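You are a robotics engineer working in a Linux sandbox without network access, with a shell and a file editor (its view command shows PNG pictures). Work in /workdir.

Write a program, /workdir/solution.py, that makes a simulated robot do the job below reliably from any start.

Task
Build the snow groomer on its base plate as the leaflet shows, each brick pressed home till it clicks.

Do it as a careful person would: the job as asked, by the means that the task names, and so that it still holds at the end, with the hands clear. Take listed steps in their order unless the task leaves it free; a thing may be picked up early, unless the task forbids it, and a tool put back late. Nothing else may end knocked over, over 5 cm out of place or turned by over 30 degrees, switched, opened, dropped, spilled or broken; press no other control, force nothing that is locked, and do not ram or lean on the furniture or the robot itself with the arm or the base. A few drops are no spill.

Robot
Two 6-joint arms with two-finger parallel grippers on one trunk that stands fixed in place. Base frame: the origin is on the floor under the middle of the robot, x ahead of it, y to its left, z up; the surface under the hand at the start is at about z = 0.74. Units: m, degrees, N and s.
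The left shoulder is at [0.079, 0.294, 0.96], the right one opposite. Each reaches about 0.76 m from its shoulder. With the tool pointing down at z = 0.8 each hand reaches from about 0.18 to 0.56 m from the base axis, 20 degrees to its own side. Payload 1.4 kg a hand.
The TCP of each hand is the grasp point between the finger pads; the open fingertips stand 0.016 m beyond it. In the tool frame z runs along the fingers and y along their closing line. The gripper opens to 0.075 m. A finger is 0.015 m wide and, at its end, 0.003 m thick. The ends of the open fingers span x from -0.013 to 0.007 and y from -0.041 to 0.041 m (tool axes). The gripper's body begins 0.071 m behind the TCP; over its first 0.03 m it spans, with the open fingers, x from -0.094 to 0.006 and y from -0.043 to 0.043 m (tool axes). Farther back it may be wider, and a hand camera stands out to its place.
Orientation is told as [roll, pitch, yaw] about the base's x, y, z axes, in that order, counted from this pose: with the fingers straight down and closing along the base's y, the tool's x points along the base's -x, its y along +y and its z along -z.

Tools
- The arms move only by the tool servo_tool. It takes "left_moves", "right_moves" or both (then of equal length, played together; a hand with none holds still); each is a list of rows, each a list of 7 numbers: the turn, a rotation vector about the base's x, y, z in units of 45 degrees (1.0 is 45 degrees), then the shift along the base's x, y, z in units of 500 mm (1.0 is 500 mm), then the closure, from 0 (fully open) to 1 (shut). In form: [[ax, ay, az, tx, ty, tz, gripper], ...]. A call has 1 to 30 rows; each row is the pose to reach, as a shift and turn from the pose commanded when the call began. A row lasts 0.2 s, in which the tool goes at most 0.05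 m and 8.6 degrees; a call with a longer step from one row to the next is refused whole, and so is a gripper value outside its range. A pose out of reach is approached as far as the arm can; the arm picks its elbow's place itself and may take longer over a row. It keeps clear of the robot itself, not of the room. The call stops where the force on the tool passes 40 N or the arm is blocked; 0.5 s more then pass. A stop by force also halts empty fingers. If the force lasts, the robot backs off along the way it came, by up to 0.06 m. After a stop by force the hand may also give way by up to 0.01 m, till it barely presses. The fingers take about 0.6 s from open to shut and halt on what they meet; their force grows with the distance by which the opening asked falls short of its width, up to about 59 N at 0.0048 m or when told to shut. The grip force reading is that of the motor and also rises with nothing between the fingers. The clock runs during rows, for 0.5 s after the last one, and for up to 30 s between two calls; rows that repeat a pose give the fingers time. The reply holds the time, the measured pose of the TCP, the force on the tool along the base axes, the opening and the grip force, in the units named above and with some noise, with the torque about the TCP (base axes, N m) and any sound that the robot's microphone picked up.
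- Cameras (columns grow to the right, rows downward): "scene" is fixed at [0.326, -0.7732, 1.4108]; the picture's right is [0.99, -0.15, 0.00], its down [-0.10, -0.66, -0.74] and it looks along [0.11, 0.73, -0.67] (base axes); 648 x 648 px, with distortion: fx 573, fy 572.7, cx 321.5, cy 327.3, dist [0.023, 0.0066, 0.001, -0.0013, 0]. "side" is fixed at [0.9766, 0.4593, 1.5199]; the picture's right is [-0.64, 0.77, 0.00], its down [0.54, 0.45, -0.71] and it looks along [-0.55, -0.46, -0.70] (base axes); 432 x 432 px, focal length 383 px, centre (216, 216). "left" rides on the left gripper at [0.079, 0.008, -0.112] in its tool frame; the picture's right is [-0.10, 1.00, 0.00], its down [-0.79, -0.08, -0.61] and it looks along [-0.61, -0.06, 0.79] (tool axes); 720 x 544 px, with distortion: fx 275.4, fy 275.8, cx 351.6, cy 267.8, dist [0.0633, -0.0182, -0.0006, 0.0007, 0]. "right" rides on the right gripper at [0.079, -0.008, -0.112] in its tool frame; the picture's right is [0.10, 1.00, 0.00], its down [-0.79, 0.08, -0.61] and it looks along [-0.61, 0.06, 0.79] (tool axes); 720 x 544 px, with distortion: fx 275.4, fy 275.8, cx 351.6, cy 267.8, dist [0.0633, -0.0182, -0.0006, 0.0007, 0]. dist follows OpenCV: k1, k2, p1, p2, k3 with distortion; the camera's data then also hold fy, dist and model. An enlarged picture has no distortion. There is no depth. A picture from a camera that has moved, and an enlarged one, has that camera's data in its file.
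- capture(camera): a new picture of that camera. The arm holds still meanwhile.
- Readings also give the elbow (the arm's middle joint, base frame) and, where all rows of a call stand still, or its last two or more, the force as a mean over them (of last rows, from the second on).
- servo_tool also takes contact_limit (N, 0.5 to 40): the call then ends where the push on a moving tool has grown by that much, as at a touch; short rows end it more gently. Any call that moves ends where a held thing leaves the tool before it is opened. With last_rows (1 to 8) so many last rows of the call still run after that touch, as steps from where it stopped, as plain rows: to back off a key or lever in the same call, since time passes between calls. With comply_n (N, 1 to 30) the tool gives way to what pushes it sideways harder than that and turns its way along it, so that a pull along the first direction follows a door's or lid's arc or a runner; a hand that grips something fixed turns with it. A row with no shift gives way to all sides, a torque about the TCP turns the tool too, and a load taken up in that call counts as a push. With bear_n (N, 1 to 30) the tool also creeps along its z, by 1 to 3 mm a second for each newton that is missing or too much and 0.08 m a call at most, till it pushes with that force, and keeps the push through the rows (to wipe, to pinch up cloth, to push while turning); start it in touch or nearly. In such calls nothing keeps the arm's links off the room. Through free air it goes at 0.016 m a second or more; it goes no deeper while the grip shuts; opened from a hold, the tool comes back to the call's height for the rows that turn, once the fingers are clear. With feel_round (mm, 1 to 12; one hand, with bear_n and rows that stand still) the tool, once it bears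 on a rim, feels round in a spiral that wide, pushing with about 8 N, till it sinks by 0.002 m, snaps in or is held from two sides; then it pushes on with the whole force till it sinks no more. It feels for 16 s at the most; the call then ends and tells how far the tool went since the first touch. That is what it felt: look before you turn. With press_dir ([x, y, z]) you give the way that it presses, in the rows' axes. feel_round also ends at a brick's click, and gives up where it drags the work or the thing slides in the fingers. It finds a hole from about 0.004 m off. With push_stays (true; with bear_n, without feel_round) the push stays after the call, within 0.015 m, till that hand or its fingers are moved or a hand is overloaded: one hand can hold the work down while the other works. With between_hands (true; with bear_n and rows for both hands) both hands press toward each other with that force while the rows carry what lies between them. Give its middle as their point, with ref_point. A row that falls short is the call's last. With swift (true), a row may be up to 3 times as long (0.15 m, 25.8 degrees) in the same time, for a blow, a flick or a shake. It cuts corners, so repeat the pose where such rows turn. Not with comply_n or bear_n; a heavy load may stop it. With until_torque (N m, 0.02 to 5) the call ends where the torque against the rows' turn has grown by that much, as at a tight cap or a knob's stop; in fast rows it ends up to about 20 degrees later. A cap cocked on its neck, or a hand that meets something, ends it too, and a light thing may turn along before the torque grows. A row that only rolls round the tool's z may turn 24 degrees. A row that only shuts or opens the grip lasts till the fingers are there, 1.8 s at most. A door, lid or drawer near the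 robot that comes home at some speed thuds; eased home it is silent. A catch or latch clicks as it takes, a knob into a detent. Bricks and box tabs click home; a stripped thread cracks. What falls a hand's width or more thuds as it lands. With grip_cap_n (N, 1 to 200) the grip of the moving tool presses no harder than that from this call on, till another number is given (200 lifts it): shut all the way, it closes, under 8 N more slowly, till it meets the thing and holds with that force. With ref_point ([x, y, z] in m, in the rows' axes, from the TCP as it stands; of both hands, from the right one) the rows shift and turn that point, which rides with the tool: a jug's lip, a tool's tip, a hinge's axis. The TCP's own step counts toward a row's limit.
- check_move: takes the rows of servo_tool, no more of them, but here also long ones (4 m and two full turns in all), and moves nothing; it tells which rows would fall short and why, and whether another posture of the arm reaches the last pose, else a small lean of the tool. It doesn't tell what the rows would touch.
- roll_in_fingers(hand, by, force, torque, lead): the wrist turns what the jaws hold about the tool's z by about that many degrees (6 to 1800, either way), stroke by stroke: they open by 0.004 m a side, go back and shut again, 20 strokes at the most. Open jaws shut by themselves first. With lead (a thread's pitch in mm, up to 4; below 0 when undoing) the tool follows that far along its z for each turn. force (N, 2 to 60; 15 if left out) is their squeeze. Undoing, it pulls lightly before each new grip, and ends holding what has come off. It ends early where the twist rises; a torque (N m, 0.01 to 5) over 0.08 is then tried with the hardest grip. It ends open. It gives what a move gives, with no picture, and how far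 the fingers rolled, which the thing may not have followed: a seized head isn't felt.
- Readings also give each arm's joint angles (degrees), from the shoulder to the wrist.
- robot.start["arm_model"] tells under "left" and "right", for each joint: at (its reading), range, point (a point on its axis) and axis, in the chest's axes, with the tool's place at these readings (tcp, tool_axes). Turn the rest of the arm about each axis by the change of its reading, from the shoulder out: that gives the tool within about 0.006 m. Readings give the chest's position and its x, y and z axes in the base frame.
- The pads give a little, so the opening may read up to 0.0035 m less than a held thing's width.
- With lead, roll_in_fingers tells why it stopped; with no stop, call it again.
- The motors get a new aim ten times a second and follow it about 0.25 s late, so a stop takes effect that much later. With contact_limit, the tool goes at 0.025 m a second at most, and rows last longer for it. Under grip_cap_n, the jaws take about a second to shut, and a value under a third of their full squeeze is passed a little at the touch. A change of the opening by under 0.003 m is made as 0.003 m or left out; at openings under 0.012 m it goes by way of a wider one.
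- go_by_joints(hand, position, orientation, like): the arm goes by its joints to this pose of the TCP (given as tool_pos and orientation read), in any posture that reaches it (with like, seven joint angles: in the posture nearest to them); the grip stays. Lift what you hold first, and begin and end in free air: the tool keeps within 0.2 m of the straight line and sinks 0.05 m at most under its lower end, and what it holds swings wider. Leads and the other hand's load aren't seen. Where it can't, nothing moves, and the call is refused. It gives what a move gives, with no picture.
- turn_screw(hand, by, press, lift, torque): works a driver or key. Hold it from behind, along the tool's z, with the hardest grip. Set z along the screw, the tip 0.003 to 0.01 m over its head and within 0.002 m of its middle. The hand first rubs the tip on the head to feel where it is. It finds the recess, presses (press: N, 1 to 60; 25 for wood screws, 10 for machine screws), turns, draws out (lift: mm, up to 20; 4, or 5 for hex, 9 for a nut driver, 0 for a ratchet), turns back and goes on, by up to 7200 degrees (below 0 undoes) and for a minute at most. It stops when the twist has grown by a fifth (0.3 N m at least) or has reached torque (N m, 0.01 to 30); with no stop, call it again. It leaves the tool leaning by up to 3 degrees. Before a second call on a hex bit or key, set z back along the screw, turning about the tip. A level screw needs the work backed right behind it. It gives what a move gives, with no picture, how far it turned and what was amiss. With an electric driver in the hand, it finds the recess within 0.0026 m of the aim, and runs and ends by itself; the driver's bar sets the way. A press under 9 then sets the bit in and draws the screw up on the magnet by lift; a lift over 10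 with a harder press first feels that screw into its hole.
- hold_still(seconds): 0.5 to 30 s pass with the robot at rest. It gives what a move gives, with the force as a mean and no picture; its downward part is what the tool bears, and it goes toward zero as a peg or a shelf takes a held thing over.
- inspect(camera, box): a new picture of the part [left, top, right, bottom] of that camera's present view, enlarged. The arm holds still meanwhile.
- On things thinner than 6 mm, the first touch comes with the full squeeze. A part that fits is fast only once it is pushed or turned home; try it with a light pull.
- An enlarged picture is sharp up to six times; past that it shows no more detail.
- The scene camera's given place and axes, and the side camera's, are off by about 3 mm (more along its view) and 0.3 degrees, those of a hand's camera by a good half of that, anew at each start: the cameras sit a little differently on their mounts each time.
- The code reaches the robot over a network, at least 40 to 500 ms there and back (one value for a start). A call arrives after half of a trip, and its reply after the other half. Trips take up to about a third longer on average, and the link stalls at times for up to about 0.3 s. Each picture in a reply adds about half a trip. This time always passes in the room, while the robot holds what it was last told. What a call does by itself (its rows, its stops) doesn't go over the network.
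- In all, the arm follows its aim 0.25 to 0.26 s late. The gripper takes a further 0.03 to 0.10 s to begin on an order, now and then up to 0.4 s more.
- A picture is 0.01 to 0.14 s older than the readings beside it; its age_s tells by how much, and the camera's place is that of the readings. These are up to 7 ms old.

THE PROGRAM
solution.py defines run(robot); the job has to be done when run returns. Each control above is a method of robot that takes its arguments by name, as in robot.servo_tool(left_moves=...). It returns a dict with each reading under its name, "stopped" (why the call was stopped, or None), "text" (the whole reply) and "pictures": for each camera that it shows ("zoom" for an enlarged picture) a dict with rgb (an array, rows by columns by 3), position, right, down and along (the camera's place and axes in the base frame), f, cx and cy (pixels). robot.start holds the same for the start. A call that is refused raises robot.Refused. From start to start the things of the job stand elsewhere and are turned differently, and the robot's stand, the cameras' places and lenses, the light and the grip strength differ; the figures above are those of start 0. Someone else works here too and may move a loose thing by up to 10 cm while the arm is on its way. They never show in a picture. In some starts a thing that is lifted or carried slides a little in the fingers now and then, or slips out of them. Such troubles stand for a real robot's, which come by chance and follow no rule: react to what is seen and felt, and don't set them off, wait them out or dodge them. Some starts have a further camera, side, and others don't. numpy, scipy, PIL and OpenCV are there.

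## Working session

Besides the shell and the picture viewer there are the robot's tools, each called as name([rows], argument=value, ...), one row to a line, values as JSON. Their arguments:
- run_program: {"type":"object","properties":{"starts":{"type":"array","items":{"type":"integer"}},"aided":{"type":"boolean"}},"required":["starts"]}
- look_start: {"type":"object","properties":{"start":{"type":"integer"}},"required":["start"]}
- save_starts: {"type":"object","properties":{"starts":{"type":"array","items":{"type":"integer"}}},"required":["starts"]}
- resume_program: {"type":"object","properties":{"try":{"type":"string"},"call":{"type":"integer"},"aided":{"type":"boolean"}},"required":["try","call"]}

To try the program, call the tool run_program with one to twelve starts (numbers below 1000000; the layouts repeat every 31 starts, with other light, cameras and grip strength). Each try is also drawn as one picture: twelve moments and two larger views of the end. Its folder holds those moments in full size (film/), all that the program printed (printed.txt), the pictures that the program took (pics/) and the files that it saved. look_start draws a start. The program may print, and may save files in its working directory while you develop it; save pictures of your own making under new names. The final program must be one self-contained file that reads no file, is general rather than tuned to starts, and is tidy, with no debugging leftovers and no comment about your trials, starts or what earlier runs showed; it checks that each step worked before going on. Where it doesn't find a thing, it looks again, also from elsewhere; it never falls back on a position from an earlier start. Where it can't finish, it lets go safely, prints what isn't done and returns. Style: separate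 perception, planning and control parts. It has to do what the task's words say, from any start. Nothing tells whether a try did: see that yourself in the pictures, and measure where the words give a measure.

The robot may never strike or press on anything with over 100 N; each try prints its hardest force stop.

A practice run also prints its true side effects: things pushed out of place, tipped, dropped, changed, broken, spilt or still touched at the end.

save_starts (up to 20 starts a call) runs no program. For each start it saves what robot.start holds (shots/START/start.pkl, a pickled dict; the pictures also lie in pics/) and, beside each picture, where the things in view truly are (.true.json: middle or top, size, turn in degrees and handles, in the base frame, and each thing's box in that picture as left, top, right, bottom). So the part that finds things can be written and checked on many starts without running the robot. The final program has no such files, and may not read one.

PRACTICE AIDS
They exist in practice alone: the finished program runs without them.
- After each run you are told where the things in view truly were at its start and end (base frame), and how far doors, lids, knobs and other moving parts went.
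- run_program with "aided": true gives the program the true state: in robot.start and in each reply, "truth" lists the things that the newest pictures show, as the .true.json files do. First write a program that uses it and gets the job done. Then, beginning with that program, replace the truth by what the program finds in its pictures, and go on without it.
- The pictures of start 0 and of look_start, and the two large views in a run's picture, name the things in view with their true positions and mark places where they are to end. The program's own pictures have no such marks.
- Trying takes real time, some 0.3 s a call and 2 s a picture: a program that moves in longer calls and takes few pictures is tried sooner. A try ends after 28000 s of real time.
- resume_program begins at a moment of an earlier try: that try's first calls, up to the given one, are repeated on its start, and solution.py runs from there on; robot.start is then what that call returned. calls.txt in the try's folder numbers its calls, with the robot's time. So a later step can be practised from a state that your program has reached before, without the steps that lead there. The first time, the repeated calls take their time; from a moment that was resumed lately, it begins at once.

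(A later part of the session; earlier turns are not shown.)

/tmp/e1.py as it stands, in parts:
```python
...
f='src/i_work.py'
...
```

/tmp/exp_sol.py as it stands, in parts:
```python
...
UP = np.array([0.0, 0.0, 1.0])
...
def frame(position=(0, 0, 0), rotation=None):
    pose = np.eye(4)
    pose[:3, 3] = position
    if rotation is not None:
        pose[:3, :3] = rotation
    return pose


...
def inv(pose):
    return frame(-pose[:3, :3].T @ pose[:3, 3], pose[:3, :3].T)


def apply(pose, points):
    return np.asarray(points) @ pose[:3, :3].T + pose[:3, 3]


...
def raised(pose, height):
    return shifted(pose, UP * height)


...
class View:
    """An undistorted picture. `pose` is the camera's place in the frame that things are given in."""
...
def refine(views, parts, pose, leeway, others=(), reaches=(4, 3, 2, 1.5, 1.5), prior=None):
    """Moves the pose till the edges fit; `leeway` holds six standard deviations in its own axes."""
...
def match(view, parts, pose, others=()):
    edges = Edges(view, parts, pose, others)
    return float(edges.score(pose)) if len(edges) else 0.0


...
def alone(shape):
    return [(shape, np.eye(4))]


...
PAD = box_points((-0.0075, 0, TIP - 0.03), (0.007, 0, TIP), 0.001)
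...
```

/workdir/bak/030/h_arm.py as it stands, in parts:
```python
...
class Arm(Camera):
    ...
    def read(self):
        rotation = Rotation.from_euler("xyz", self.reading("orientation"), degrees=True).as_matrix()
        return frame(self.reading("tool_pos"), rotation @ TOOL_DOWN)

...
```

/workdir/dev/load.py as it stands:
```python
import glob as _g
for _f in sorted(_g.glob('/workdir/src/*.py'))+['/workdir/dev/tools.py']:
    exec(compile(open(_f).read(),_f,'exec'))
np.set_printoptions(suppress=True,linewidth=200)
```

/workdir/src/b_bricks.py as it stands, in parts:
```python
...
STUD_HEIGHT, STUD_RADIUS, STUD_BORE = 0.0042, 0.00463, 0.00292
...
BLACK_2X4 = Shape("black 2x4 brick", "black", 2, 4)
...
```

```bash
cd /workdir; sed -n 150,300p src/g_grasps.py; sed -n 1,60p src/c_vision.py
```

```text
        for rest in (brick.shape.settled(brick.pose[:3, :3] @ turn(way * side * angle)) for side in (-1, 1)):
            corners, weight = apply(rest, brick.shape.corners), apply(rest, 1.25 * brick.shape.corners.mean(0))
            overhang = (weight - corners[corners[:, 2].argmin()])[:2] @ unit(rest[:2, 2])
            further = only_way and abs(way[2]) > 0.5 or tilt_of(brick.pose) > 2.0
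            if tilt_of(rest) < 0.1 or tilt_of(rest) < 1.4 and overhang < -0.0015:
                yield rest, 4 * tilt_of(rest)
            elif further and 1.5 < tilt_of(rest) < 1.8 and brick.shape.height > THIN:
                yield rest, 2 * RELAY + 4 * abs(tilt_of(rest) - np.pi / 2) + 100 * weight[2]


@functools.lru_cache(None)
def grasps_of(shape):
    found = [] if shape is BASE_PLATE else [*side_grasps(shape), *pinches(shape)]
    found += stud_grasps(shape) if shape in (BASE_PLATE, RED_2X6, RED_PLATE) else ()
    return [grasp for grasp in found if clears_table(np.eye(4), grasp)]


@functools.lru_cache(None)
def pokes_at(seat, paired):
    """Ways to press on a built brick, in the plate's frame: with a fingertip on each of two studs, or both on one.

    Fingertips as far apart as the studs can't wedge between them, nor those as far apart as a stud's rims in its bore."""
    studs, top = seat.shape.studs[:, :2], seat.shape.height + STUD_HEIGHT
    if paired:
        ends = [(a, b) for a, b in itertools.permutations(studs, 2) if np.linalg.norm(a - b) < 1.1 * PITCH]
    else:
        ends = [(stud + way, stud - way) for stud in studs for way in outward(np.arange(8) * np.pi / 4)[:, :2]]
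    pokes, opening = [], (PITCH if paired else STUD_RADIUS + STUD_BORE - 0.001) - FINGER[0, 3]
    for a, b in ends:
        spot = seat.pose @ upright(*(a + b) / 2, 0, np.arctan2(*(b - a)[::-1]) + np.pi / 2)
        for tilt in (-10, 0, 10, 20, 30) if paired else (-10, 0, 10):
            pose = spot @ finger_pose(tilt, top, top + 0.002)
            pokes.append(Grasp(pose, pose, opening, opening, (tilt / 20) ** 2, 0, True))
    return pokes


def reach_margin(arm, poses):
    """How far these poses, and those a little over them, are from the ends of the arm's reach."""
    return np.minimum(arm.margin(poses), arm.margin(raised(poses, 0.04)))


def reach_cost(arm, poses):
    margin = reach_margin(arm, poses)
    return np.where(margin > 3.5, (np.maximum(18 - margin, 0) / 8) ** 2, np.inf)


def spare_room(blocks, pose, grasp, opening):
    """For each thing, how much more room it leaves the hand than that needs; the need grows away from the tips."""
    points = hand_points(grasp.width, opening)
    need = 0.001 + 0.05 * (TIP - points[:, 2:])
    room = blocks.room(apply(raised(pose, 0.0015 * grasp.touch), points)) - need
    return room.min(0).reshape(-1, 2).min(1)


def crowding(spare):
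    return float(((0.01 - spare.clip(0, 0.01)) / 0.01).max(initial=0) ** 2) * 2


@functools.lru_cache(None)
def built_before(seat):
    return Blocks(alone(BASE_PLATE) + [(s.shape, s.pose) for s in LEAFLET[:LEAFLET.index(seat)]])


@functools.lru_cache(None)
def seat_grasps(seat):
    """The grasps that can press a brick home at this seat, as (grasp, the brick's place on the plate, cost)."""
    found = []
    for grasp in grasps_of(seat.shape):
        for place in seat.pose @ seat.shape.turns if np.isfinite(grasp.pressing) else ():
            spare = spare_room(built_before(seat), place @ grasp.pose, grasp, grasp.release).min()
            if spare > 0:
                found.append((grasp, place, grasp.pressing + 0.7 * (1 - min(spare / 0.002, 1))))
    return found


def one_per_bearing(options, bearing, cost):
    """The cheapest of the options for each bearing, cheapest first."""
    best = {}
    for option in sorted(options, key=cost):
        best.setdefault(bearing(option), option)
    return list(best.values())


# ======================================================================================
# Planning: what to do next
# ======================================================================================

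@dataclass(eq=False)
class Hold:
    """A way to take a thing; the bricks in `blockers` have to be moved first."""
    cost: float
    arm: ArmModel
    grasp: Grasp
    blockers: list = field(default_factory=list)


@dataclass
class Step:
    """Take the brick to the goal: a pose on the table or, with a seat, on the plate. With no brick, drag the plate."""
    cost: float
    hold: Hold
    brick: Brick
    goal: np.ndarray
    seat: Seat = None


def cheapest(steps):
    return min(filter(None, steps), key=lambda step: step.cost, default=None)


def plate_path(start, goal, count):
    """Poses from the start to one goal or to each of a stack of them."""
    goal = np.asarray(goal)[..., None, :, :]
    share = np.linspace(0, 1, count)
    yaw = yaw_of(start) + share * wrap(np.arctan2(goal[..., 1, 0], goal[..., 0, 0]) - yaw_of(start))
    return level_poses(start[:3, 3] + share[:, None] * (goal - start)[..., :3, 3], yaw)


def level_poses(positions, yaws):
    positions, yaws = np.broadcast_arrays(positions, np.asarray(yaws)[..., None])
    poses = np.zeros(positions.shape[:-1] + (4, 4))
    poses[..., 0, 0] = poses[..., 1, 1] = np.cos(yaws[..., 0])
    poses[..., 1, 0], poses[..., 0, 1] = np.sin(yaws[..., 0]), -np.sin(yaws[..., 0])
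    poses[..., :3, 3], poses[..., 2, 2], poses[..., 3, 3] = positions, 1, 1
    return poses


class Planner:
    """Chooses the next step: bring the plate within reach, clear a brick away, bring one nearer or build it in."""

    YAWS = np.radians(np.arange(0, 360, 15))

    def __init__(self, arms, world):
        self.arms, self.world = arms, world
        self.site = None        # where the plate is to be dragged
        self.arrived = False    # it has been there
        self.shunned = {}       # further costs of bearings that failed, by (arm, shape, bearing)
        self.bad_spots = NO_POINTS    # where a brick couldn't be set down

    def shun(self, step):
        key = (step.hold.arm, step.brick and step.brick.shape, step.hold.grasp.bearing)
        self.shunned[key] = self.shunned.get(key, 0) + 1.0

    def next_step(self):
        """The next step, or None if there is no way on."""
        step = None
        if self.site is not None and (self.at_site() or not self.arrived):
            step = self.step_for_site()
        if step is None:
            self.site, self.arrived = self.choose_site(), False
            step = None if self.site is None else self.step_for_site()


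# ======================================================================================
# Perception: fitting known shapes to pictures
# ======================================================================================

def camera_pose(picture):
    left, _, right = np.linalg.svd(np.c_[picture["right"], picture["down"], picture["along"]])
    return frame(picture["position"], left @ right)


class View:
    """An undistorted picture. `pose` is the camera's place in the frame that things are given in."""

    def __init__(self, picture):
        self.rgb = np.asarray(picture["rgb"], np.uint8)
        self.f = np.array([picture["f"], picture.get("fy", picture["f"])], float)
        self.c = np.array([picture["cx"], picture["cy"]], float)
        self.size = np.array(self.rgb.shape[1::-1])
        self.valid = np.ones(self.rgb.shape[:2], np.uint8)
        if np.any(picture.get("dist", 0)):
            matrix = np.array([[self.f[0], 0, self.c[0]], [0, self.f[1], self.c[1]], [0, 0, 1]])
            maps = cv2.initUndistortRectifyMap(matrix, np.array(picture["dist"], float), None, matrix,
                                               tuple(self.size), cv2.CV_32FC1)
            self.rgb = cv2.remap(self.rgb, *maps, cv2.INTER_CUBIC, borderMode=cv2.BORDER_REPLICATE)
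            self.valid = cv2.remap(self.valid, *maps, cv2.INTER_NEAREST)
        self.pose = self.told = camera_pose(picture)
        self.smooth = cv2.GaussianBlur(self.rgb.astype(np.float32) + 12, (0, 0), 0.8)
        self.log = cv2.GaussianBlur(np.log(self.rgb.astype(np.float32) + 12), (0, 0), 0.8)
        self.blockers = []      # convex things that ride with the camera, as planes in its frame
        self.hand_mask = np.zeros(self.valid.shape, bool)
        self.leeway = np.array([0.03, 0.03, 0.01, 0.02, 0.02, 0.2])     # how far off things may seem in it
        self._fields = {}

    @property
    def eye(self):
        return self.pose[:3, 3]

    def pixels(self, local):
        return local[..., :2] / np.maximum(local[..., 2:], 1e-3) * self.f + self.c

    def project(self, points):
        return self.pixels(apply(inv(self.pose), points))

    def onto_level(self, pixels, z):
        rays = np.concatenate([(pixels - self.c) / self.f, np.ones_like(pixels[..., :1])], -1) @ self.pose[:3, :3].T
        return self.eye + rays * (z - self.eye[2]) / np.minimum(rays[..., 2:], -1e-6)

    def inside(self, pixels, border=3):
        return ((pixels >= border) & (pixels < self.size - 1 - border)).all(-1)

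    def at(self, image, pixels):
        column, row = np.moveaxis(np.clip(pixels + 0.5, 0, self.size - 1).astype(int), -1, 0)
        return image[row, column]

    def scale(self, point):
        """Pixels to a metre at that point."""
        return self.f[0] / max(apply(inv(self.pose), point)[2], 0.03)

    def edge_field(self, blur):
```

```bash
cd /workdir; sed -n 110,216p src/f_plan.py; grep -n "^def \|^class " src/c_vision.py src/d_survey.py; sed -n '/^def fit_held/,/^def [a-z_]*(.*):$/p' src/d_survey.py src/c_vision.py | head -60; grep -n "FINGER\|^TIP\|^def hand_" -A1 src/b_bricks.py src/a_geometry.py src/e_calib.py | head -50
```

```text
        return Blocks(self.things()).lift(apply(pose, shape.points), 0.002) > -0.005

    def bears(self, shape, pose):
        """Whether a brick with this pose would rest on the table or on a known thing, and lie within neither."""
        sunk, middle = self.table - apply(pose, shape.outline)[:, 2].min(), apply(pose, [shape.corners.mean(0)])
        return (sunk > -0.005 or self.touches(shape, pose)) and sunk < 0.007 and Blocks(self.things()).lift(middle, 1e-4) < 0.008

    def place(self, brick, pose):
        """Notes where a brick lies."""
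        corners = apply(inv(self.plate) @ pose, brick.shape.corners)
        brick.astray = tilt_of(pose) > 0.12 or (abs(corners[:, :2]) < BASE_PLATE.half - 0.003).all(1).any()
        brick.pose = pose if brick.astray else self.level(pose)


class Blocks:
    """Upright boxes that stand for things, two for each: one for its body and one for its studs."""

    def __init__(self, things):
        rows = []
        for shape, pose in things:
            if tilt_of(pose) < 0.08:
                low, high = shape.studs.min(0), shape.studs.max(0)
                x, y, top = apply(pose, (low + high) / 2)
                rows.append([*pose[:2, 3], yaw_of(pose), *shape.half, top])
                rows.append([x, y, yaw_of(pose), *((high - low)[:2] / 2 + STUD_RADIUS), top + STUD_HEIGHT])
            else:
                points = apply(pose, shape.outline)
                centre, sides, angle = cv2.minAreaRect(points[:, :2].astype(np.float32))
                rows += [[*centre, np.radians(angle), sides[0] / 2, sides[1] / 2, points[:, 2].max()]] * 2
        rows = np.array(rows).reshape(-1, 6)
        self.centre, self.yaw, self.half, self.top = rows[:, :2], rows[:, 2], rows[:, 3:5], rows[:, 5]

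    def beside(self, points):
        """The level distance from each point to each box."""
        x, y = np.moveaxis(points[..., None, :2] - self.centre, -1, 0)
        cos, sin = np.cos(self.yaw), np.sin(self.yaw)
        return np.hypot(np.maximum(abs(x * cos + y * sin) - self.half[:, 0], 0),
                        np.maximum(abs(y * cos - x * sin) - self.half[:, 1], 0))

    def room(self, points):
        """The distance, sideways or upward, from each point to each box."""
        return np.maximum(self.beside(points), points[..., 2:] - self.top)

    def lift(self, points, aside):
        """How far the points have to rise to be over every box that is within `aside` of them."""
        return np.where(self.beside(points) < aside, self.top - points[:, 2:], -1).max(initial=-1)


@functools.lru_cache(None)
def footing(shape):
    """Points all round the underside of a shape."""
    return shape.points[shape.on_body & (shape.points[:, 2] < 0.001)][::2]


def route(arm, start, goal, points, world, over):
    """Poses that take the hand up, across and down; `points` ride with the tool and pass over all things."""
    ends = arm.joints(np.array([start, goal]))
    if np.isnan(ends).any():
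        return [goal]
    count = 1 + int(max(gap(start, goal)[0] / 0.025, np.degrees(abs(ends[1] - ends[0]).max()) / 6))
    blocks, poses, needed = Blocks(world.things()), [], world.table + BRICK + STUD_HEIGHT + over
    for share in np.linspace(0, 1, count + 1):
        pose = arm.forward(ends[0] + share * (ends[1] - ends[0]))
        pose[2, 3] = start[2, 3] + share * (goal - start)[2, 3]
        swept = apply(pose, points)
        poses.append((pose, swept[:, 2].min()))
        needed = max(needed, swept[:, 2].min() + blocks.lift(swept, 0.02) + over)
    across = [within_reach(arm, raised(pose, max(0, needed - lowest))) for pose, lowest in poses]
    return across[:1] + across + across[-1:] + [goal]


def within_reach(arm, pose):
    """The pose itself, or the nearest one toward the arm's base that the arm reaches."""
    inward = unit(np.r_[arm.base - pose[:2, 3], 0])
    for distance in np.arange(0, 0.05, 0.004):
        if arm.margin(shifted(pose, inward * distance)) > 0:
            return shifted(pose, inward * distance)
    return pose


def stance(arm, azimuth, radius, height, tilt, spin=0):
    """A tool pose given round the arm's base; angles in degrees."""
    azimuth, tilt, spin = np.radians([azimuth, tilt, spin])
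    position = np.r_[arm.base + radius * np.array([np.cos(azimuth), np.sin(azimuth)]), TABLE + height]
    return frame(position, tool_rotation(azimuth, tilt) @ turn(UP * spin))


def calibration_poses(arm, plate, count):
    """Poses of widely differing joint angles from which the hand's camera has a clear view of the plate."""
    inward = -np.sign(arm.base[1])
    poses = np.array([stance(arm, inward * azimuth, *rest) for azimuth in (-25, 0, 20, 40)
                      for rest in itertools.product((0.22, 0.33, 0.44), (0.14, 0.24), (-15, 5, 25, 45), range(-90, 91, 30))])
    corners, good = apply(plate, BASE_PLATE.corners), []
    for pose in poses[arm.margin(poses) > 10]:
        camera = pose @ arm.true_mount
        x, y, z = apply(inv(camera), corners).T
        sight = camera[:3, 3] - plate[:3, 3]
        if (z > 0.05).all() and (abs(x / z) < 1.0).all() and (abs(y / z + 0.5) < 0.33).all() \
                and unit(sight)[2] > 0.4 and apply(pose, HAND)[:, 2].min() > TABLE + 0.12:
            good.append(pose)
    if not good:
        return []
    joints = arm.joints(np.array(good)) * [1, 1, 1, 1, 1, 0.4]
    chosen = [int(np.argmin([np.linalg.norm((pose - plate)[:3, 3]) for pose in good]))]
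    while len(chosen) < min(count, len(good)):
        chosen.append(int(np.linalg.norm(joints[:, None] - joints[chosen], axis=2).min(1).argmax()))
    return [good[i] for i in sorted(chosen, key=lambda i: joints[i, 5])]
src/c_vision.py:7:def camera_pose(picture):
src/c_vision.py:12:class View:
src/c_vision.py:75:def behind_planes(planes, points, eye):
src/c_vision.py:85:def behind_studs(studs, points, eye):
src/c_vision.py:98:def hidden_by(view, points, others):
src/c_vision.py:110:class Edges:
src/c_vision.py:206:def refine(views, parts, pose, leeway, others=(), reaches=(4, 3, 2, 1.5, 1.5), prior=None):
src/c_vision.py:220:def match(view, parts, pose, others=()):
src/c_vision.py:225:def pose_grid(pose, spans, steps):
src/c_vision.py:232:def search(view, parts, pose, spans, leeway, others=(), step=0.0015, tries=4):
src/c_vision.py:255:def alone(shape):
src/d_survey.py:10:def in_work_area(points):
src/d_survey.py:14:def in_front(points, least=0.02):
src/d_survey.py:24:def silhouette(view, points, grow=0):
src/d_survey.py:34:def morph(mask, operation, size):
src/d_survey.py:39:def regions(mask):
src/d_survey.py:45:def pixels_of(mask):
src/d_survey.py:49:class Colours:
src/d_survey.py:81:def fit_outline(view, shape, pose, mask):
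src/d_survey.py:95:def miscoloured(view, colours, parts, pose):
src/d_survey.py:104:def fit_model(view, parts, guesses, others=(), span=0.006):
src/d_survey.py:126:def plate_guesses(view, colours, table, bridge):
src/d_survey.py:137:def find_plate(camera, wide, world):
src/d_survey.py:157:class Find:
src/d_survey.py:165:def covered(view, things, grow):
src/d_survey.py:173:def patches(view, colours, known, grow):
src/d_survey.py:189:def shade_of(view, colours, shape, pose):
src/d_survey.py:197:def shades_in(view, bricks, table):
src/d_survey.py:209:def weigh(view, colours, patch, shape, pose, score):
src/d_survey.py:216:def fits_on_table(view, colours, patch, shape, table, others, fallen):
src/d_survey.py:229:def like_silhouette(view, patch, shape, table):
src/d_survey.py:249:def fits_anyhow(view, colours, patch, shape, table, others):
src/d_survey.py:259:def build_of(shape):
src/d_survey.py:263:def alike(a, b):
src/d_survey.py:268:def is_gone(view, colours, shape, pose):
src/d_survey.py:274:def find_bricks(camera, wide, colours, world, wanted):
src/d_survey.py:313:def fit_near(view, shape, pose, span, others):
src/d_survey.py:321:def better_fit(view, shape, pose, score, shapes, others):
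src/d_survey.py:331:def shows_through(view, shape, pose, others):
src/d_survey.py:338:def seated_score(view, shape, pose, others):
src/d_survey.py:342:def off_by_a_stud(view, shape, pose, others):
src/d_survey.py:348:def elsewhere(view, shape, pose, others):
src/d_survey.py:358:def fit_held(view, shape, held, sure):
src/d_survey.py:378:def sits_as_before(view, shape, held):
src/d_survey.py:389:def share_in_view(view, shape, pose):
src/d_survey.py:394:def find_strays(view, shape, last, world):
def fit_held(view, shape, held, sure):
    """The pose in the tool's frame and the score of a brick in the fingers; `sure` is the score that it last had.

    It is sought close by first. Between the pads it can only slide, and swing about their closing line."""
    middle = view.tool @ frame(apply(held, UP * shape.height / 2))
    parts = [(shape, inv(middle) @ view.tool @ held)]
    edges, fits = Edges(view, parts, middle), [(0, 0, middle)]
    for spans, step in (([0.003, 0.001, 0.003, 0, 0, 0], 0.0004), ([0.01, 0.001, 0.01, 0, 0.35, 0], 0.001)):
        if len(edges) < 10 or max(fit[1] for fit in fits) > sure - 0.05:
            break
        grid = pose_grid(middle, spans, [step] * 3 + [step / 0.02] * 3)
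        for index in np.argsort(-edges.score(grid, 0.5 * step * view.scale(middle[:3, 3]), most=200))[:12:3]:
            pose = refine([view], parts, grid[index], BETWEEN_PADS, reaches=(6, 4, 3, 2))
            for pose in (pose, refine([view], parts, pose, IN_FINGERS, reaches=(3, 2, 1.5, 1.5))):
                score, moved = match(view, parts, pose), untwist(inv(middle) @ pose)
                fits.append((score - 0.03 * np.linalg.norm(moved / SLIDING), score, pose))
    _, score, pose = max(fits, key=lambda fit: fit[0])
    return inv(view.tool) @ pose @ parts[0][1], score


def sits_as_before(view, shape, held):
src/b_bricks.py:133:TIP = 0.016         # the fingertips' place along the tool's z
src/b_bricks.py:134:FINGER_POINT = np.array([0.0071, 0.0, 0.0138])       # between the fingers' corners that stand out in their camera
src/b_bricks.py-135-# Sections of a finger, from its tip up: z, least x, greatest x, thickness (tool frame).
src/b_bricks.py:136:FINGER = np.array([[TIP, -0.0055, 0.007, 0.0025], [-0.012, -0.030, 0.007, 0.0067],
src/b_bricks.py-137-                   [-0.033, -0.052, 0.008, 0.016], [-0.060, -0.097, 0.009, 0.028]])
--
src/b_bricks.py:153:def hand_blocks(opening, grown):
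src/b_bricks.py-154-    """Corner points of the convex pieces of the hand that its own camera sees."""
src/b_bricks.py:155:    fingers = [np.array([[x, side * (opening / 2 + y), z + grown] for z, x0, x1, thick in FINGER[i:i + 2]
src/b_bricks.py-156-                         for x in (x0 - grown, x1 + grown) for y in (-grown / 2, thick + grown)])
src/b_bricks.py:157:               for side in (-1, 1) for i in range(len(FINGER) - 1)]
src/b_bricks.py-158-    return fingers + [box_points((-0.097, -0.06, -0.12), (0.009 + grown, 0.06, -0.06 + grown))]
--
src/b_bricks.py:162:def hand_points(narrowest, widest):
src/b_bricks.py-163-    """Points on the hand while the fingers move between two openings."""
--
src/b_bricks.py:166:        x0, x1, thick = (np.interp(-z, -FINGER[:, 0], FINGER[:, i]) for i in (1, 2, 3))
src/b_bricks.py-167-        points += [[x, side * y, z] for x in np.linspace(x0, x1, 3 + int((x1 - x0) / 0.02))
--
src/e_calib.py:88:    lens, across, rays = views[0], np.array([0, (opening + FINGER[0, 3]) / 2, 0]), []
src/e_calib.py-89-    for side in (-1, 1):
src/e_calib.py:90:        corner = finger_corner(views, lens.pixels(apply(inv(mount), FINGER_POINT + side * across)))
src/e_calib.py-91-        if corner is None:
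--
src/e_calib.py:96:    return middle if np.linalg.norm(apply(mount, middle) - FINGER_POINT) < 0.012 else None
src/e_calib.py-97-
--
src/e_calib.py:133:                terms.append((apply(arm.true_mount, arm.tips) - FINGER_POINT) / 0.0002)
src/e_calib.py-134-        return np.concatenate(terms)
```

```bash
cd /workdir; cat > /tmp/pnp.py <<'E'
import json,numpy as np,cv2
# stud-top centres of the held 2x4 read off the pictures (720x544): rows from the far end
obs={'371':[(358,226),(467,214),(373,315),(474,308),(387,398),(481,391),(398,466),(487,460)],
     '380':[(460,357),(528,351),(468,412),(533,408),(479,463),(538,459),(487,506),(545,502)]}
P=np.array([(x,y,0) for y in (24,8,-8,-24) for x in (-8,8)],float)
for k,o in obs.items():
    j=json.load(open(f'/workdir/runs/057_start240/pics/{k}_zoom.json')); im=cv2.imread(f'/workdir/runs/057_start240/pics/{k}_zoom.png')
    s=im.shape[1]/720
    K=np.array([[j['f'],0,j['cx']],[0,j['f'],j['cy']],[0,0,1]])
    ok,r,t=cv2.solvePnP(P,np.array(o,float)*[s,im.shape[0]/544],K,None,flags=cv2.SOLVEPNP_SQPNP)
    R=cv2.Rodrigues(r)[0]; print(k,im.shape,j['position'],'brick in cam',t.ravel().round(1),'cam in brick',(-R.T@t).ravel().round(1))
E
python3 /tmp/pnp.py; cat runs/058_start240/pics/381_zoom.json; cp runs/058_start240/pics/381_zoom.png /tmp/a.png; python3 -c "
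import cv2,numpy as np
a=cv2.imread('/tmp/a.png'); cv2.imwrite('/tmp/m.png',cv2.resize((255*(a/255.)**.55).astype('uint8'),None,fx=1.4,fy=1.4))"
```

```text
371 (546, 720, 3) [0.4658, 0.1568, 0.8779] brick in cam [  0.7  -6.8 132.4] cam in brick [  8.8  74.3 109.4]
380 (546, 720, 3) [0.467, 0.1589, 0.9151] brick in cam [  0.8  -6.9 128.3] cam in brick [ 13.3  75.  103.5]
{"position": [0.4671, 0.1586, 0.8732], "right": [-0.9921, 0.1224, -0.0238], "down": [0.0791, 0.7655, 0.6385], "along": [0.0964, 0.6317, -0.7692], "f": 999.7, "cx": 330.4, "cy": 495.2, "age_s": 0.115}
```

View /tmp/m.png

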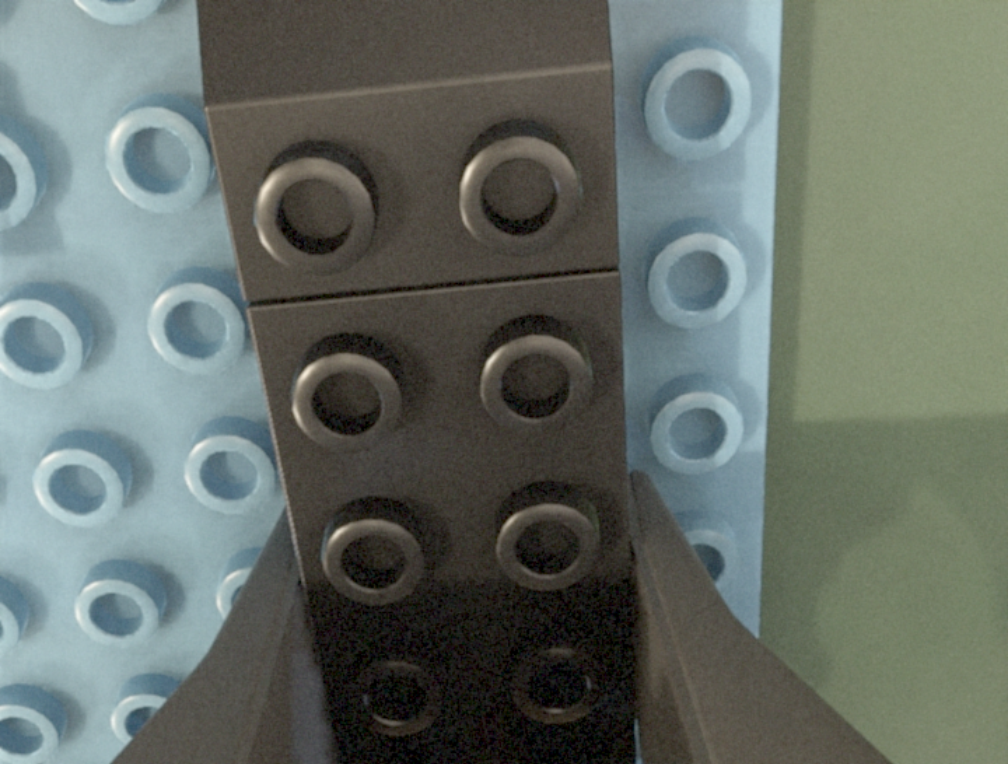

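```bash
cd /workdir; cat > /tmp/fit240.py <<'E'
exec(open('/workdir/dev/load.py').read()); import json
def view(path):
    j=json.load(open(path+'.json')); j['rgb']=cv2.imread(path+'.png')[...,::-1]; return View(j)
r='/workdir/runs/057_start240/pics/'
# mount from the task's figures
mount=frame([0.079,0.008,-0.112],np.linalg.svd(np.c_[[-0.10,1,0],[-0.79,-0.08,-0.61],[-0.61,-0.06,0.79]])[0]@np.linalg.svd(np.c_[[-0.10,1,0],[-0.79,-0.08,-0.61],[-0.61,-0.06,0.79]])[2])
j=json.load(open(r+'371_zoom.json')); K=np.array([[j['f'],0,j['cx']],[0,j['f'],j['cy']],[0,0,1]])
o=np.array([(358,226),(467,214),(373,315),(474,308),(387,398),(481,391),(398,466),(487,460)],float)
S=BLACK_2X4; print(S.half,S.height)
long=int(S.half[1]>S.half[0])
best=None
for sx in (1,-1):
    P=np.array([(sx*x,y,0) if long else (y,sx*x,0) for y in (24,8,-8,-24) for x in (-8,8)],float)/1e3+UP*(S.height+STUD_HEIGHT)
    ok,rv,t=cv2.solvePnP(P,o,K,None,flags=cv2.SOLVEPNP_SQPNP); T=frame(t.ravel(),cv2.Rodrigues(rv)[0])
    if inv(T)[2,3]>0: best=T
T=best
for p in [r+n+'_zoom' for n in ('361','363','365','367','369','371')]+['/workdir/runs/058_start240/pics/381_zoom',r+'380_zoom']:
    v=view(p); fits=[]
    for dz in (0,0.002,0.004,0.006,-0.002):
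        pose=refine([v],alone(S),raised(v.pose@T,dz),np.array([.01,.01,.01,.1,.1,.1]),reaches=(10,8,6,4,3,2,1.5)); fits.append((match(v,alone(S),pose),pose))
    sc,pose=max(fits,key=lambda f:f[0]); tool=v.pose@inv(mount); tip=apply(inv(pose)@tool,PAD)
    print(p[-8:],'score %.2f'%sc,'tool in brick',((inv(pose)@tool)[:3,3]*1e3).round(1),'lowest tip %.1f'%(tip[:,2].min()*1e3),'tool z %.4f brick z %.4f'%(tool[2,3],pose[2,3]), 'tilt %.0f'%np.degrees(np.arccos(-(inv(pose)@tool)[2,2])))
E
python3 /tmp/fit240.py; grep -n "straddle\|def hand_points" -A0 src/*.py | head; sed -n 128,169p src/b_bricks.py
```

```text
[0.01575 0.03175] 0.0192
361_zoom score 0.68 tool in brick [-1.1 -2.7 21.3] lowest tip 5.3 tool z 0.7951 brick z 0.7736 tilt 0
363_zoom score 0.64 tool in brick [-0.9 -2.6 21.9] lowest tip 5.9 tool z 0.8054 brick z 0.7834 tilt 0
365_zoom score 0.66 tool in brick [-1.  -2.6 21.5] lowest tip 5.5 tool z 0.7941 brick z 0.7725 tilt 0
367_zoom score 0.56 tool in brick [-1.  -2.4 21.8] lowest tip 5.8 tool z 0.7713 brick z 0.7494 tilt 0
369_zoom score 0.55 tool in brick [-1.  -2.5 21.6] lowest tip 5.6 tool z 0.7714 brick z 0.7497 tilt 0
371_zoom score 0.55 tool in brick [-1.  -2.5 21.6] lowest tip 5.6 tool z 0.7687 brick z 0.7470 tilt 0
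381_zoom score 0.46 tool in brick [-1.  -2.8 21.1] lowest tip 5.0 tool z 0.7641 brick z 0.7430 tilt 0
380_zoom score 0.52 tool in brick [-0.9 -2.8 21.4] lowest tip 5.4 tool z 0.8065 brick z 0.7850 tilt 0
src/b_bricks.py:162:def hand_points(narrowest, widest):
--
src/i_work.py:111:    def straddle(self, pose, grasp, locate):
--
src/i_work.py:140:            pose = self.straddle(pose, grasp, locate)
    Seat(9, GREY_ROUND, 4, 2, 3), Seat(9, ORANGE_ROUND, 5.5, 3.5, 3 + THIN / BRICK),
]

TABLE = 0.74        # about; the true height is measured
OPEN = 0.075
TIP = 0.016         # the fingertips' place along the tool's z
FINGER_POINT = np.array([0.0071, 0.0, 0.0138])       # between the fingers' corners that stand out in their camera
# Sections of a finger, from its tip up: z, least x, greatest x, thickness (tool frame).
FINGER = np.array([[TIP, -0.0055, 0.007, 0.0025], [-0.012, -0.030, 0.007, 0.0067],
                   [-0.033, -0.052, 0.008, 0.016], [-0.060, -0.097, 0.009, 0.028]])


def box_points(low, high, step=1.0):
    axes = [np.linspace(a, b, int((b - a) / step) + 2) for a, b in zip(low, high)]
    return np.array(list(itertools.product(*axes)))


# The gripper's body, the wrist motor, the camera's arm and the camera (tool frame).
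HAND = np.vstack([box_points((-0.097, -0.055, -0.1), (0.009, 0.055, -0.06), 0.041),
                  box_points((-0.135, -0.03, -0.2), (-0.07, 0.03, -0.14)),
                  box_points((0.0, -0.008, -0.131), (0.075, 0.008, -0.13), 0.02),
                  apply(frame((0.086, 0, -0.122), turn([0, -0.66, 0])),
                        box_points((-0.011, -0.019, -0.011), (0.011, 0.019, 0.011), 0.02))])


def hand_blocks(opening, grown):
    """Corner points of the convex pieces of the hand that its own camera sees."""
    fingers = [np.array([[x, side * (opening / 2 + y), z + grown] for z, x0, x1, thick in FINGER[i:i + 2]
                         for x in (x0 - grown, x1 + grown) for y in (-grown / 2, thick + grown)])
               for side in (-1, 1) for i in range(len(FINGER) - 1)]
    return fingers + [box_points((-0.097, -0.06, -0.12), (0.009 + grown, 0.06, -0.06 + grown))]


@functools.lru_cache(None)
def hand_points(narrowest, widest):
    """Points on the hand while the fingers move between two openings."""
    points = []
    for z in TIP - np.array([0, 3, 6, 10, 14, 19, 25, 32, 40, 50, 62]) / 1000:
        x0, x1, thick = (np.interp(-z, -FINGER[:, 0], FINGER[:, i]) for i in (1, 2, 3))
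        points += [[x, side * y, z] for x in np.linspace(x0, x1, 3 + int((x1 - x0) / 0.02))
                   for y in (narrowest / 2, widest / 2 + thick) for side in (-1, 1)]
    return np.vstack([points, HAND])
```

```bash
cd /workdir; cat > exp/free240.py <<'E'
def run(robot):
    def show(tag, r):
        print('%-14s' % tag, r['time_s'], 'open %.1f' % (1e3 * r['left_opening']), 'grip', r['left_grasp_force'], 'Fz', r['left_contact_force'][2], 'z', r['left_tool_pos'][2], r.get('stopped') or '', r.get('heard') or '')
        return r['left_opening']
    def go(tag, opening, dz=0.0, n=1):
        return show(tag, robot.servo_tool(left_moves=[[0, 0, 0, 0, 0, dz / 0.5 * (k + 1) / n, 1 - opening / 0.075] for k in range(n)]))
    stop = show('release', robot.start)
    go('A stay', stop)
    go('A rise', stop, 0.007, 2)
    o = go('A open', 0.0375)
    go('A down', 0.0375, -0.007, 2)
    for neutral in (0.0319, 0.0316, 0.0322):
        go('B shut', 0.0)
        go('B neutral', neutral)
        go('B rise', neutral, 0.007, 2)
        o = go('B open', 0.0375)
        if o > 0.035:
            go('  near', 0.026); go('  neutral', 0.032)
        go('B down', 0.032 if o > 0.035 else 0.0375, -0.007, 3)
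        go('B blocked?', 0.0375)
E
cp exp/free240.py solution.py
cat > /tmp/blocked.py <<'E'
import pickle,glob,numpy as np
for f in sorted(glob.glob('/workdir/runs/0[45]*/log.pkl')):
    try: L=pickle.load(open(f,'rb'))
    except Exception as e: continue
    last={}
    for i,(name,a,r) in enumerate(L):
        if name!='servo_tool': continue
        for h in ('left','right'):
            if h+'_moves' in a:
                c=a[h+'_moves'][-1][6]; ask=(1-c)*75; got=r[h+'_opening']*1e3
                if last.get(h,0)>0.99 and c<0.99 and got<ask-2 and not r['stopped']:
                    nxt=[(round((1-x[1][h+'_moves'][-1][6])*75,1),round(x[2][h+'_opening']*1e3,1),x[2][h+'_grasp_force']) for x in L[i+1:i+4] if h+'_moves' in x[1]]
                    print(f.split('/')[-2],i,h,'ask %.1f got %.1f'%(ask,got),nxt)
                last[h]=c
E
python3 /tmp/blocked.py | tail -40; ls runs/0[45]*/log.pkl | wc -l
```

```text
043_start181 271 right ask 37.5 got 33.4 [(33.4, 33.4, 0.0), (33.4, 33.6, 0.1), (33.4, 33.6, 0.2)]
043_start182 713 right ask 69.5 got 65.6 [(65.6, 65.6, 0.0), (65.6, 66.0, 0.1), (65.6, 66.0, 0.1)]
46
```

resume_program(try="057_start240", call=334)

```text
start 240: the program ran to its end; ended at 628 s after 26 calls; force stops 1, the hardest at 40 N; side effects: groomer is still touched; picture: runs/059_start240/film.png
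truly, at the start (base frame, m): light blue base plate middle [0.624, -0.035, 0.745], turned -12.0 degrees; yellow two-by-four sloped brick middle [0.515, -0.231, 0.752], turned 69.0 degrees; grey two-by-four brick middle [0.379, 0.128, 0.752], turned -66.0 degrees; black two-by-two sloped brick middle [0.767, -0.316, 0.752], turned -1.0 degrees; black two-by-two sloped brick middle [0.443, -0.189, 0.752], turned -1.0 degrees; black two-by-four brick middle [0.434, -0.47, 0.752], turned -106.0 degrees; black two-by-four brick middle [0.451, -0.042, 0.752], turned -145.0 degrees; red two-by-six brick middle [0.561, 0.23, 0.752], turned 78.0 degrees; yellow one-by-two brick middle [0.372, 0.375, 0.752], turned -60.0 degrees; yellow one-by-two brick middle [0.471, 0.126, 0.752], turned -110.0 degrees; red two-by-six brick middle [0.59, -0.195, 0.752], turned 81.0 degrees; white two-by-four brick middle [0.38, 0.038, 0.752], turned -81.0 degrees; red two-by-four sloped brick middle [0.546, -0.345, 0.752], turned -43.0 degrees; red two-by-four building plate middle [0.592, -0.482, 0.745], turned 76.0 degrees; orange round brick middle [0.499, 0.398, 0.752], turned 103.0 degrees; grey round brick middle [0.446, 0.072, 0.752], turned 150.0 degrees
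truly, at the end (base frame, m): light blue base plate middle [0.51, 0.225, 0.745], turned -88.0 degrees; yellow two-by-four sloped brick middle [0.513, 0.145, 0.758], turned -88.0 degrees; grey two-by-four brick middle [0.508, 0.305, 0.758], turned 2.0 degrees; black two-by-two sloped brick middle [0.543, 0.194, 0.758], turned -88.0 degrees; black two-by-two sloped brick middle [0.48, 0.192, 0.758], turned -88.0 degrees; black two-by-four brick middle [0.434, -0.47, 0.752], turned -106.0 degrees; black two-by-four brick middle [0.478, 0.24, 0.758], turned -88.0 degrees; yellow one-by-two brick middle [0.372, 0.375, 0.752], turned -60.0 degrees; yellow one-by-two brick middle [0.37, 0.229, 0.752], turned -90.0 degrees; red two-by-six brick middle [0.59, -0.195, 0.752], turned 81.0 degrees; white two-by-four brick middle [0.38, 0.038, 0.752], turned -81.0 degrees; red two-by-four sloped brick middle [0.546, -0.345, 0.752], turned -43.0 degrees; red two-by-four building plate middle [0.592, -0.482, 0.745], turned 76.0 degrees; leaflet middle [0.865, 0.031, 0.873], turned -89.0 degrees
release        579.9 open 32.4 grip 0.1 Fz 3.1 z 0.7633  
A stay         580.7 open 32.4 grip 0.1 Fz 2.8 z 0.7633  
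A rise         581.8 open 32.4 grip 0.2 Fz -3.1 z 0.7659  
A open         587.4 open 32.4 grip 0.1 Fz -2.2 z 0.7662  
A down         588.5 open 32.4 grip 0.1 Fz 3.4 z 0.7637  
B shut         590.1 open 30.8 grip 52.7 Fz 4.5 z 0.7635  
B neutral      591.5 open 31.6 grip 10.0 Fz 3.8 z 0.7635  
B rise         592.5 open 31.6 grip 10.5 Fz -2.4 z 0.7657  
B open         593.6 open 37.4 grip 0.0 Fz -0.2 z 0.7677  
  near         594.7 open 30.8 grip 41.3 Fz 0.9 z 0.768  
  neutral      596.1 open 32.0 grip 0.0 Fz -2.0 z 0.7681  
B down         597.4 open 32.0 grip 0.1 Fz 1.9 z 0.7627  
B blocked?     603.0 open 32.4 grip 0.0 Fz 4.1 z 0.7627  
B shut         604.6 open 30.8 grip 50.6 Fz 3.8 z 0.7628  
B neutral      605.9 open 31.6 grip 11.8 Fz 5.0 z 0.7628  
B rise         607.0 open 31.6 grip 11.4 Fz -3.2 z 0.7649  
B open         612.6 open 32.4 grip 0.0 Fz -2.2 z 0.7658  
B down         613.9 open 32.4 grip 0.0 Fz 4.1 z 0.7631  
B blocked?     614.8 open 32.4 grip 0.0 Fz 4.6 z 0.7631  
B shut         615.6 open 30.8 grip 52.8 Fz 5.2 z 0.763  
B neutral      617.0 open 30.8 grip 45.9 Fz 5.5 z 0.7629  
B rise         618.0 open 30.8 grip 45.6 Fz -1.8 z 0.7655  
B open         619.0 open 37.8 grip 0.0 Fz 0.0 z 0.7668 stopped in row 1 (left hand): the force on the tool passed its limit at 40 N (the readings are from after the stop); the commanded pose is now the measured one 
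  near         619.9 open 30.8 grip 40.7 Fz 1.7 z 0.7668  
  neutral      621.4 open 32.0 grip 0.4 Fz 0.8 z 0.7676  
B down         622.7 open 32.0 grip 1.1 Fz 1.9 z 0.7623  
B blocked?     628.3 open 32.0 grip 0.1 Fz 5.2 z 0.7623
```

```bash
cd /workdir; cat > exp/free240.py <<'E'
def run(robot):
    state = {}
    def show(tag, r):
        state['z'] = r['left_tool_pos'][2]
        print('%-12s' % tag, r['time_s'], 'open %.1f' % (1e3 * r['left_opening']), 'grip', r['left_grasp_force'], 'Fz', r['left_contact_force'][2], 'z', r['left_tool_pos'][2], (r.get('stopped') or '')[:30], r.get('heard') or '')
        return r['left_opening']
    def go(tag, opening, dz=0.0, n=1, **k):
        return show(tag, robot.servo_tool(left_moves=[[0, 0, 0, 0, 0, dz / 0.5 * (j + 1) / n, 1 - opening / 0.075] for j in range(n)], **k))
    show('release', robot.start)
    for way in 'CDCDCD':
        if way == 'C':
            go('C cap', 0.0375, grip_cap_n=1)
            o = go('C rise', 0.0375, 0.009, 3)
        else:
            go('D cap shut', 0.0, grip_cap_n=1)
            go('D rise', 0.0, 0.009, 3)
            o = go('D open', 0.0375)
        if o > 0.035:
            go('  shut', 0.0, grip_cap_n=1)
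        robot.servo_tool(left_moves=[[0, 0, 0, 0, 0, -0.009 / 0.5 * (j + 1) / 3, 1.0 if o > 0.035 else 0.5] for j in range(3)])
        go('  blocked?', 0.0375, grip_cap_n=200)
E
cp exp/free240.py solution.py
```

```text
(no output)
```

resume_program(try="057_start240", call=334)

```text
start 240: the program ran to its end; ended at 630 s after 30 calls; force stops 0; side effects: groomer is still touched; groomer is still touched; picture: runs/060_start240/film.png
truly, at the start (base frame, m): light blue base plate middle [0.624, -0.035, 0.745], turned -12.0 degrees; yellow two-by-four sloped brick middle [0.515, -0.231, 0.752], turned 69.0 degrees; grey two-by-four brick middle [0.379, 0.128, 0.752], turned -66.0 degrees; black two-by-two sloped brick middle [0.767, -0.316, 0.752], turned -1.0 degrees; black two-by-two sloped brick middle [0.443, -0.189, 0.752], turned -1.0 degrees; black two-by-four brick middle [0.434, -0.47, 0.752], turned -106.0 degrees; black two-by-four brick middle [0.451, -0.042, 0.752], turned -145.0 degrees; red two-by-six brick middle [0.561, 0.23, 0.752], turned 78.0 degrees; yellow one-by-two brick middle [0.372, 0.375, 0.752], turned -60.0 degrees; yellow one-by-two brick middle [0.471, 0.126, 0.752], turned -110.0 degrees; red two-by-six brick middle [0.59, -0.195, 0.752], turned 81.0 degrees; white two-by-four brick middle [0.38, 0.038, 0.752], turned -81.0 degrees; red two-by-four sloped brick middle [0.546, -0.345, 0.752], turned -43.0 degrees; red two-by-four building plate middle [0.592, -0.482, 0.745], turned 76.0 degrees; orange round brick middle [0.499, 0.398, 0.752], turned 103.0 degrees; grey round brick middle [0.446, 0.072, 0.752], turned 150.0 degrees
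truly, at the end (base frame, m): light blue base plate middle [0.514, 0.227, 0.745], turned -89.0 degrees; yellow two-by-four sloped brick middle [0.515, 0.147, 0.758], turned -89.0 degrees; grey two-by-four brick middle [0.512, 0.307, 0.758], turned 1.0 degrees; black two-by-two sloped brick middle [0.546, 0.196, 0.758], turned -89.0 degrees; black two-by-two sloped brick middle [0.482, 0.195, 0.758], turned -89.0 degrees; black two-by-four brick middle [0.434, -0.47, 0.752], turned -106.0 degrees; black two-by-four brick middle [0.481, 0.243, 0.758], turned -89.0 degrees; yellow one-by-two brick middle [0.372, 0.375, 0.752], turned -60.0 degrees; yellow one-by-two brick middle [0.37, 0.229, 0.752], turned -90.0 degrees; red two-by-six brick middle [0.59, -0.195, 0.752], turned 81.0 degrees; white two-by-four brick middle [0.38, 0.038, 0.752], turned -81.0 degrees; red two-by-four sloped brick middle [0.546, -0.345, 0.752], turned -43.0 degrees; red two-by-four building plate middle [0.592, -0.482, 0.745], turned 76.0 degrees; leaflet middle [0.865, 0.031, 0.873], turned -89.0 degrees
release      579.9 open 32.4 grip 0.1 Fz 3.1 z 0.7633  
C cap        580.7 open 32.4 grip 0.1 Fz 2.8 z 0.7633  
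C rise       582.0 open 32.4 grip 0.2 Fz -3.1 z 0.7683  
  blocked?   584.1 open 32.4 grip 0.1 Fz 3.0 z 0.7637  
D cap shut   585.6 open 31.6 grip 5.1 Fz 2.8 z 0.7633  
D rise       586.9 open 31.6 grip 4.7 Fz -2.4 z 0.7671  
D open       592.6 open 32.8 grip 0.1 Fz -2.3 z 0.7683  
  blocked?   594.7 open 32.8 grip 0.0 Fz 6.2 z 0.7636  
C cap        595.5 open 32.8 grip 0.0 Fz 5.2 z 0.7636  
C rise       596.8 open 33.1 grip 0.1 Fz -3.0 z 0.7674  
  blocked?   598.9 open 37.4 grip 0.1 Fz 8.5 z 0.7645  
D cap shut   604.6 open 34.7 grip 2.7 Fz 7.4 z 0.7645  
D rise       606.3 open 31.6 grip 5.3 Fz -0.1 z 0.7676  
D open       607.7 open 37.4 grip 0.0 Fz -1.3 z 0.7678  
  shut       609.0 open 31.6 grip 5.1 Fz -0.3 z 0.7678  
  blocked?   612.1 open 37.8 grip 3.2 Fz 9.0 z 0.7644  
C cap        613.0 open 37.8 grip 3.1 Fz 9.6 z 0.7644  
C rise       614.4 open 37.4 grip 0.2 Fz -1.5 z 0.7678  
  shut       615.6 open 32.0 grip 2.1 Fz -0.4 z 0.7684  
  blocked?   622.5 open 33.1 grip 0.1 Fz 6.5 z 0.7637  
D cap shut   623.4 open 31.6 grip 20.4 Fz 6.5 z 0.7639  
D rise       624.6 open 31.6 grip 4.4 Fz -1.2 z 0.7672  
D open       626.0 open 37.4 grip 0.1 Fz -0.5 z 0.7684  
  shut       627.3 open 31.6 grip 5.6 Fz -0.1 z 0.7692  
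  blocked?   630.4 open 38.2 grip 2.8 Fz 6.1 z 0.7648
```

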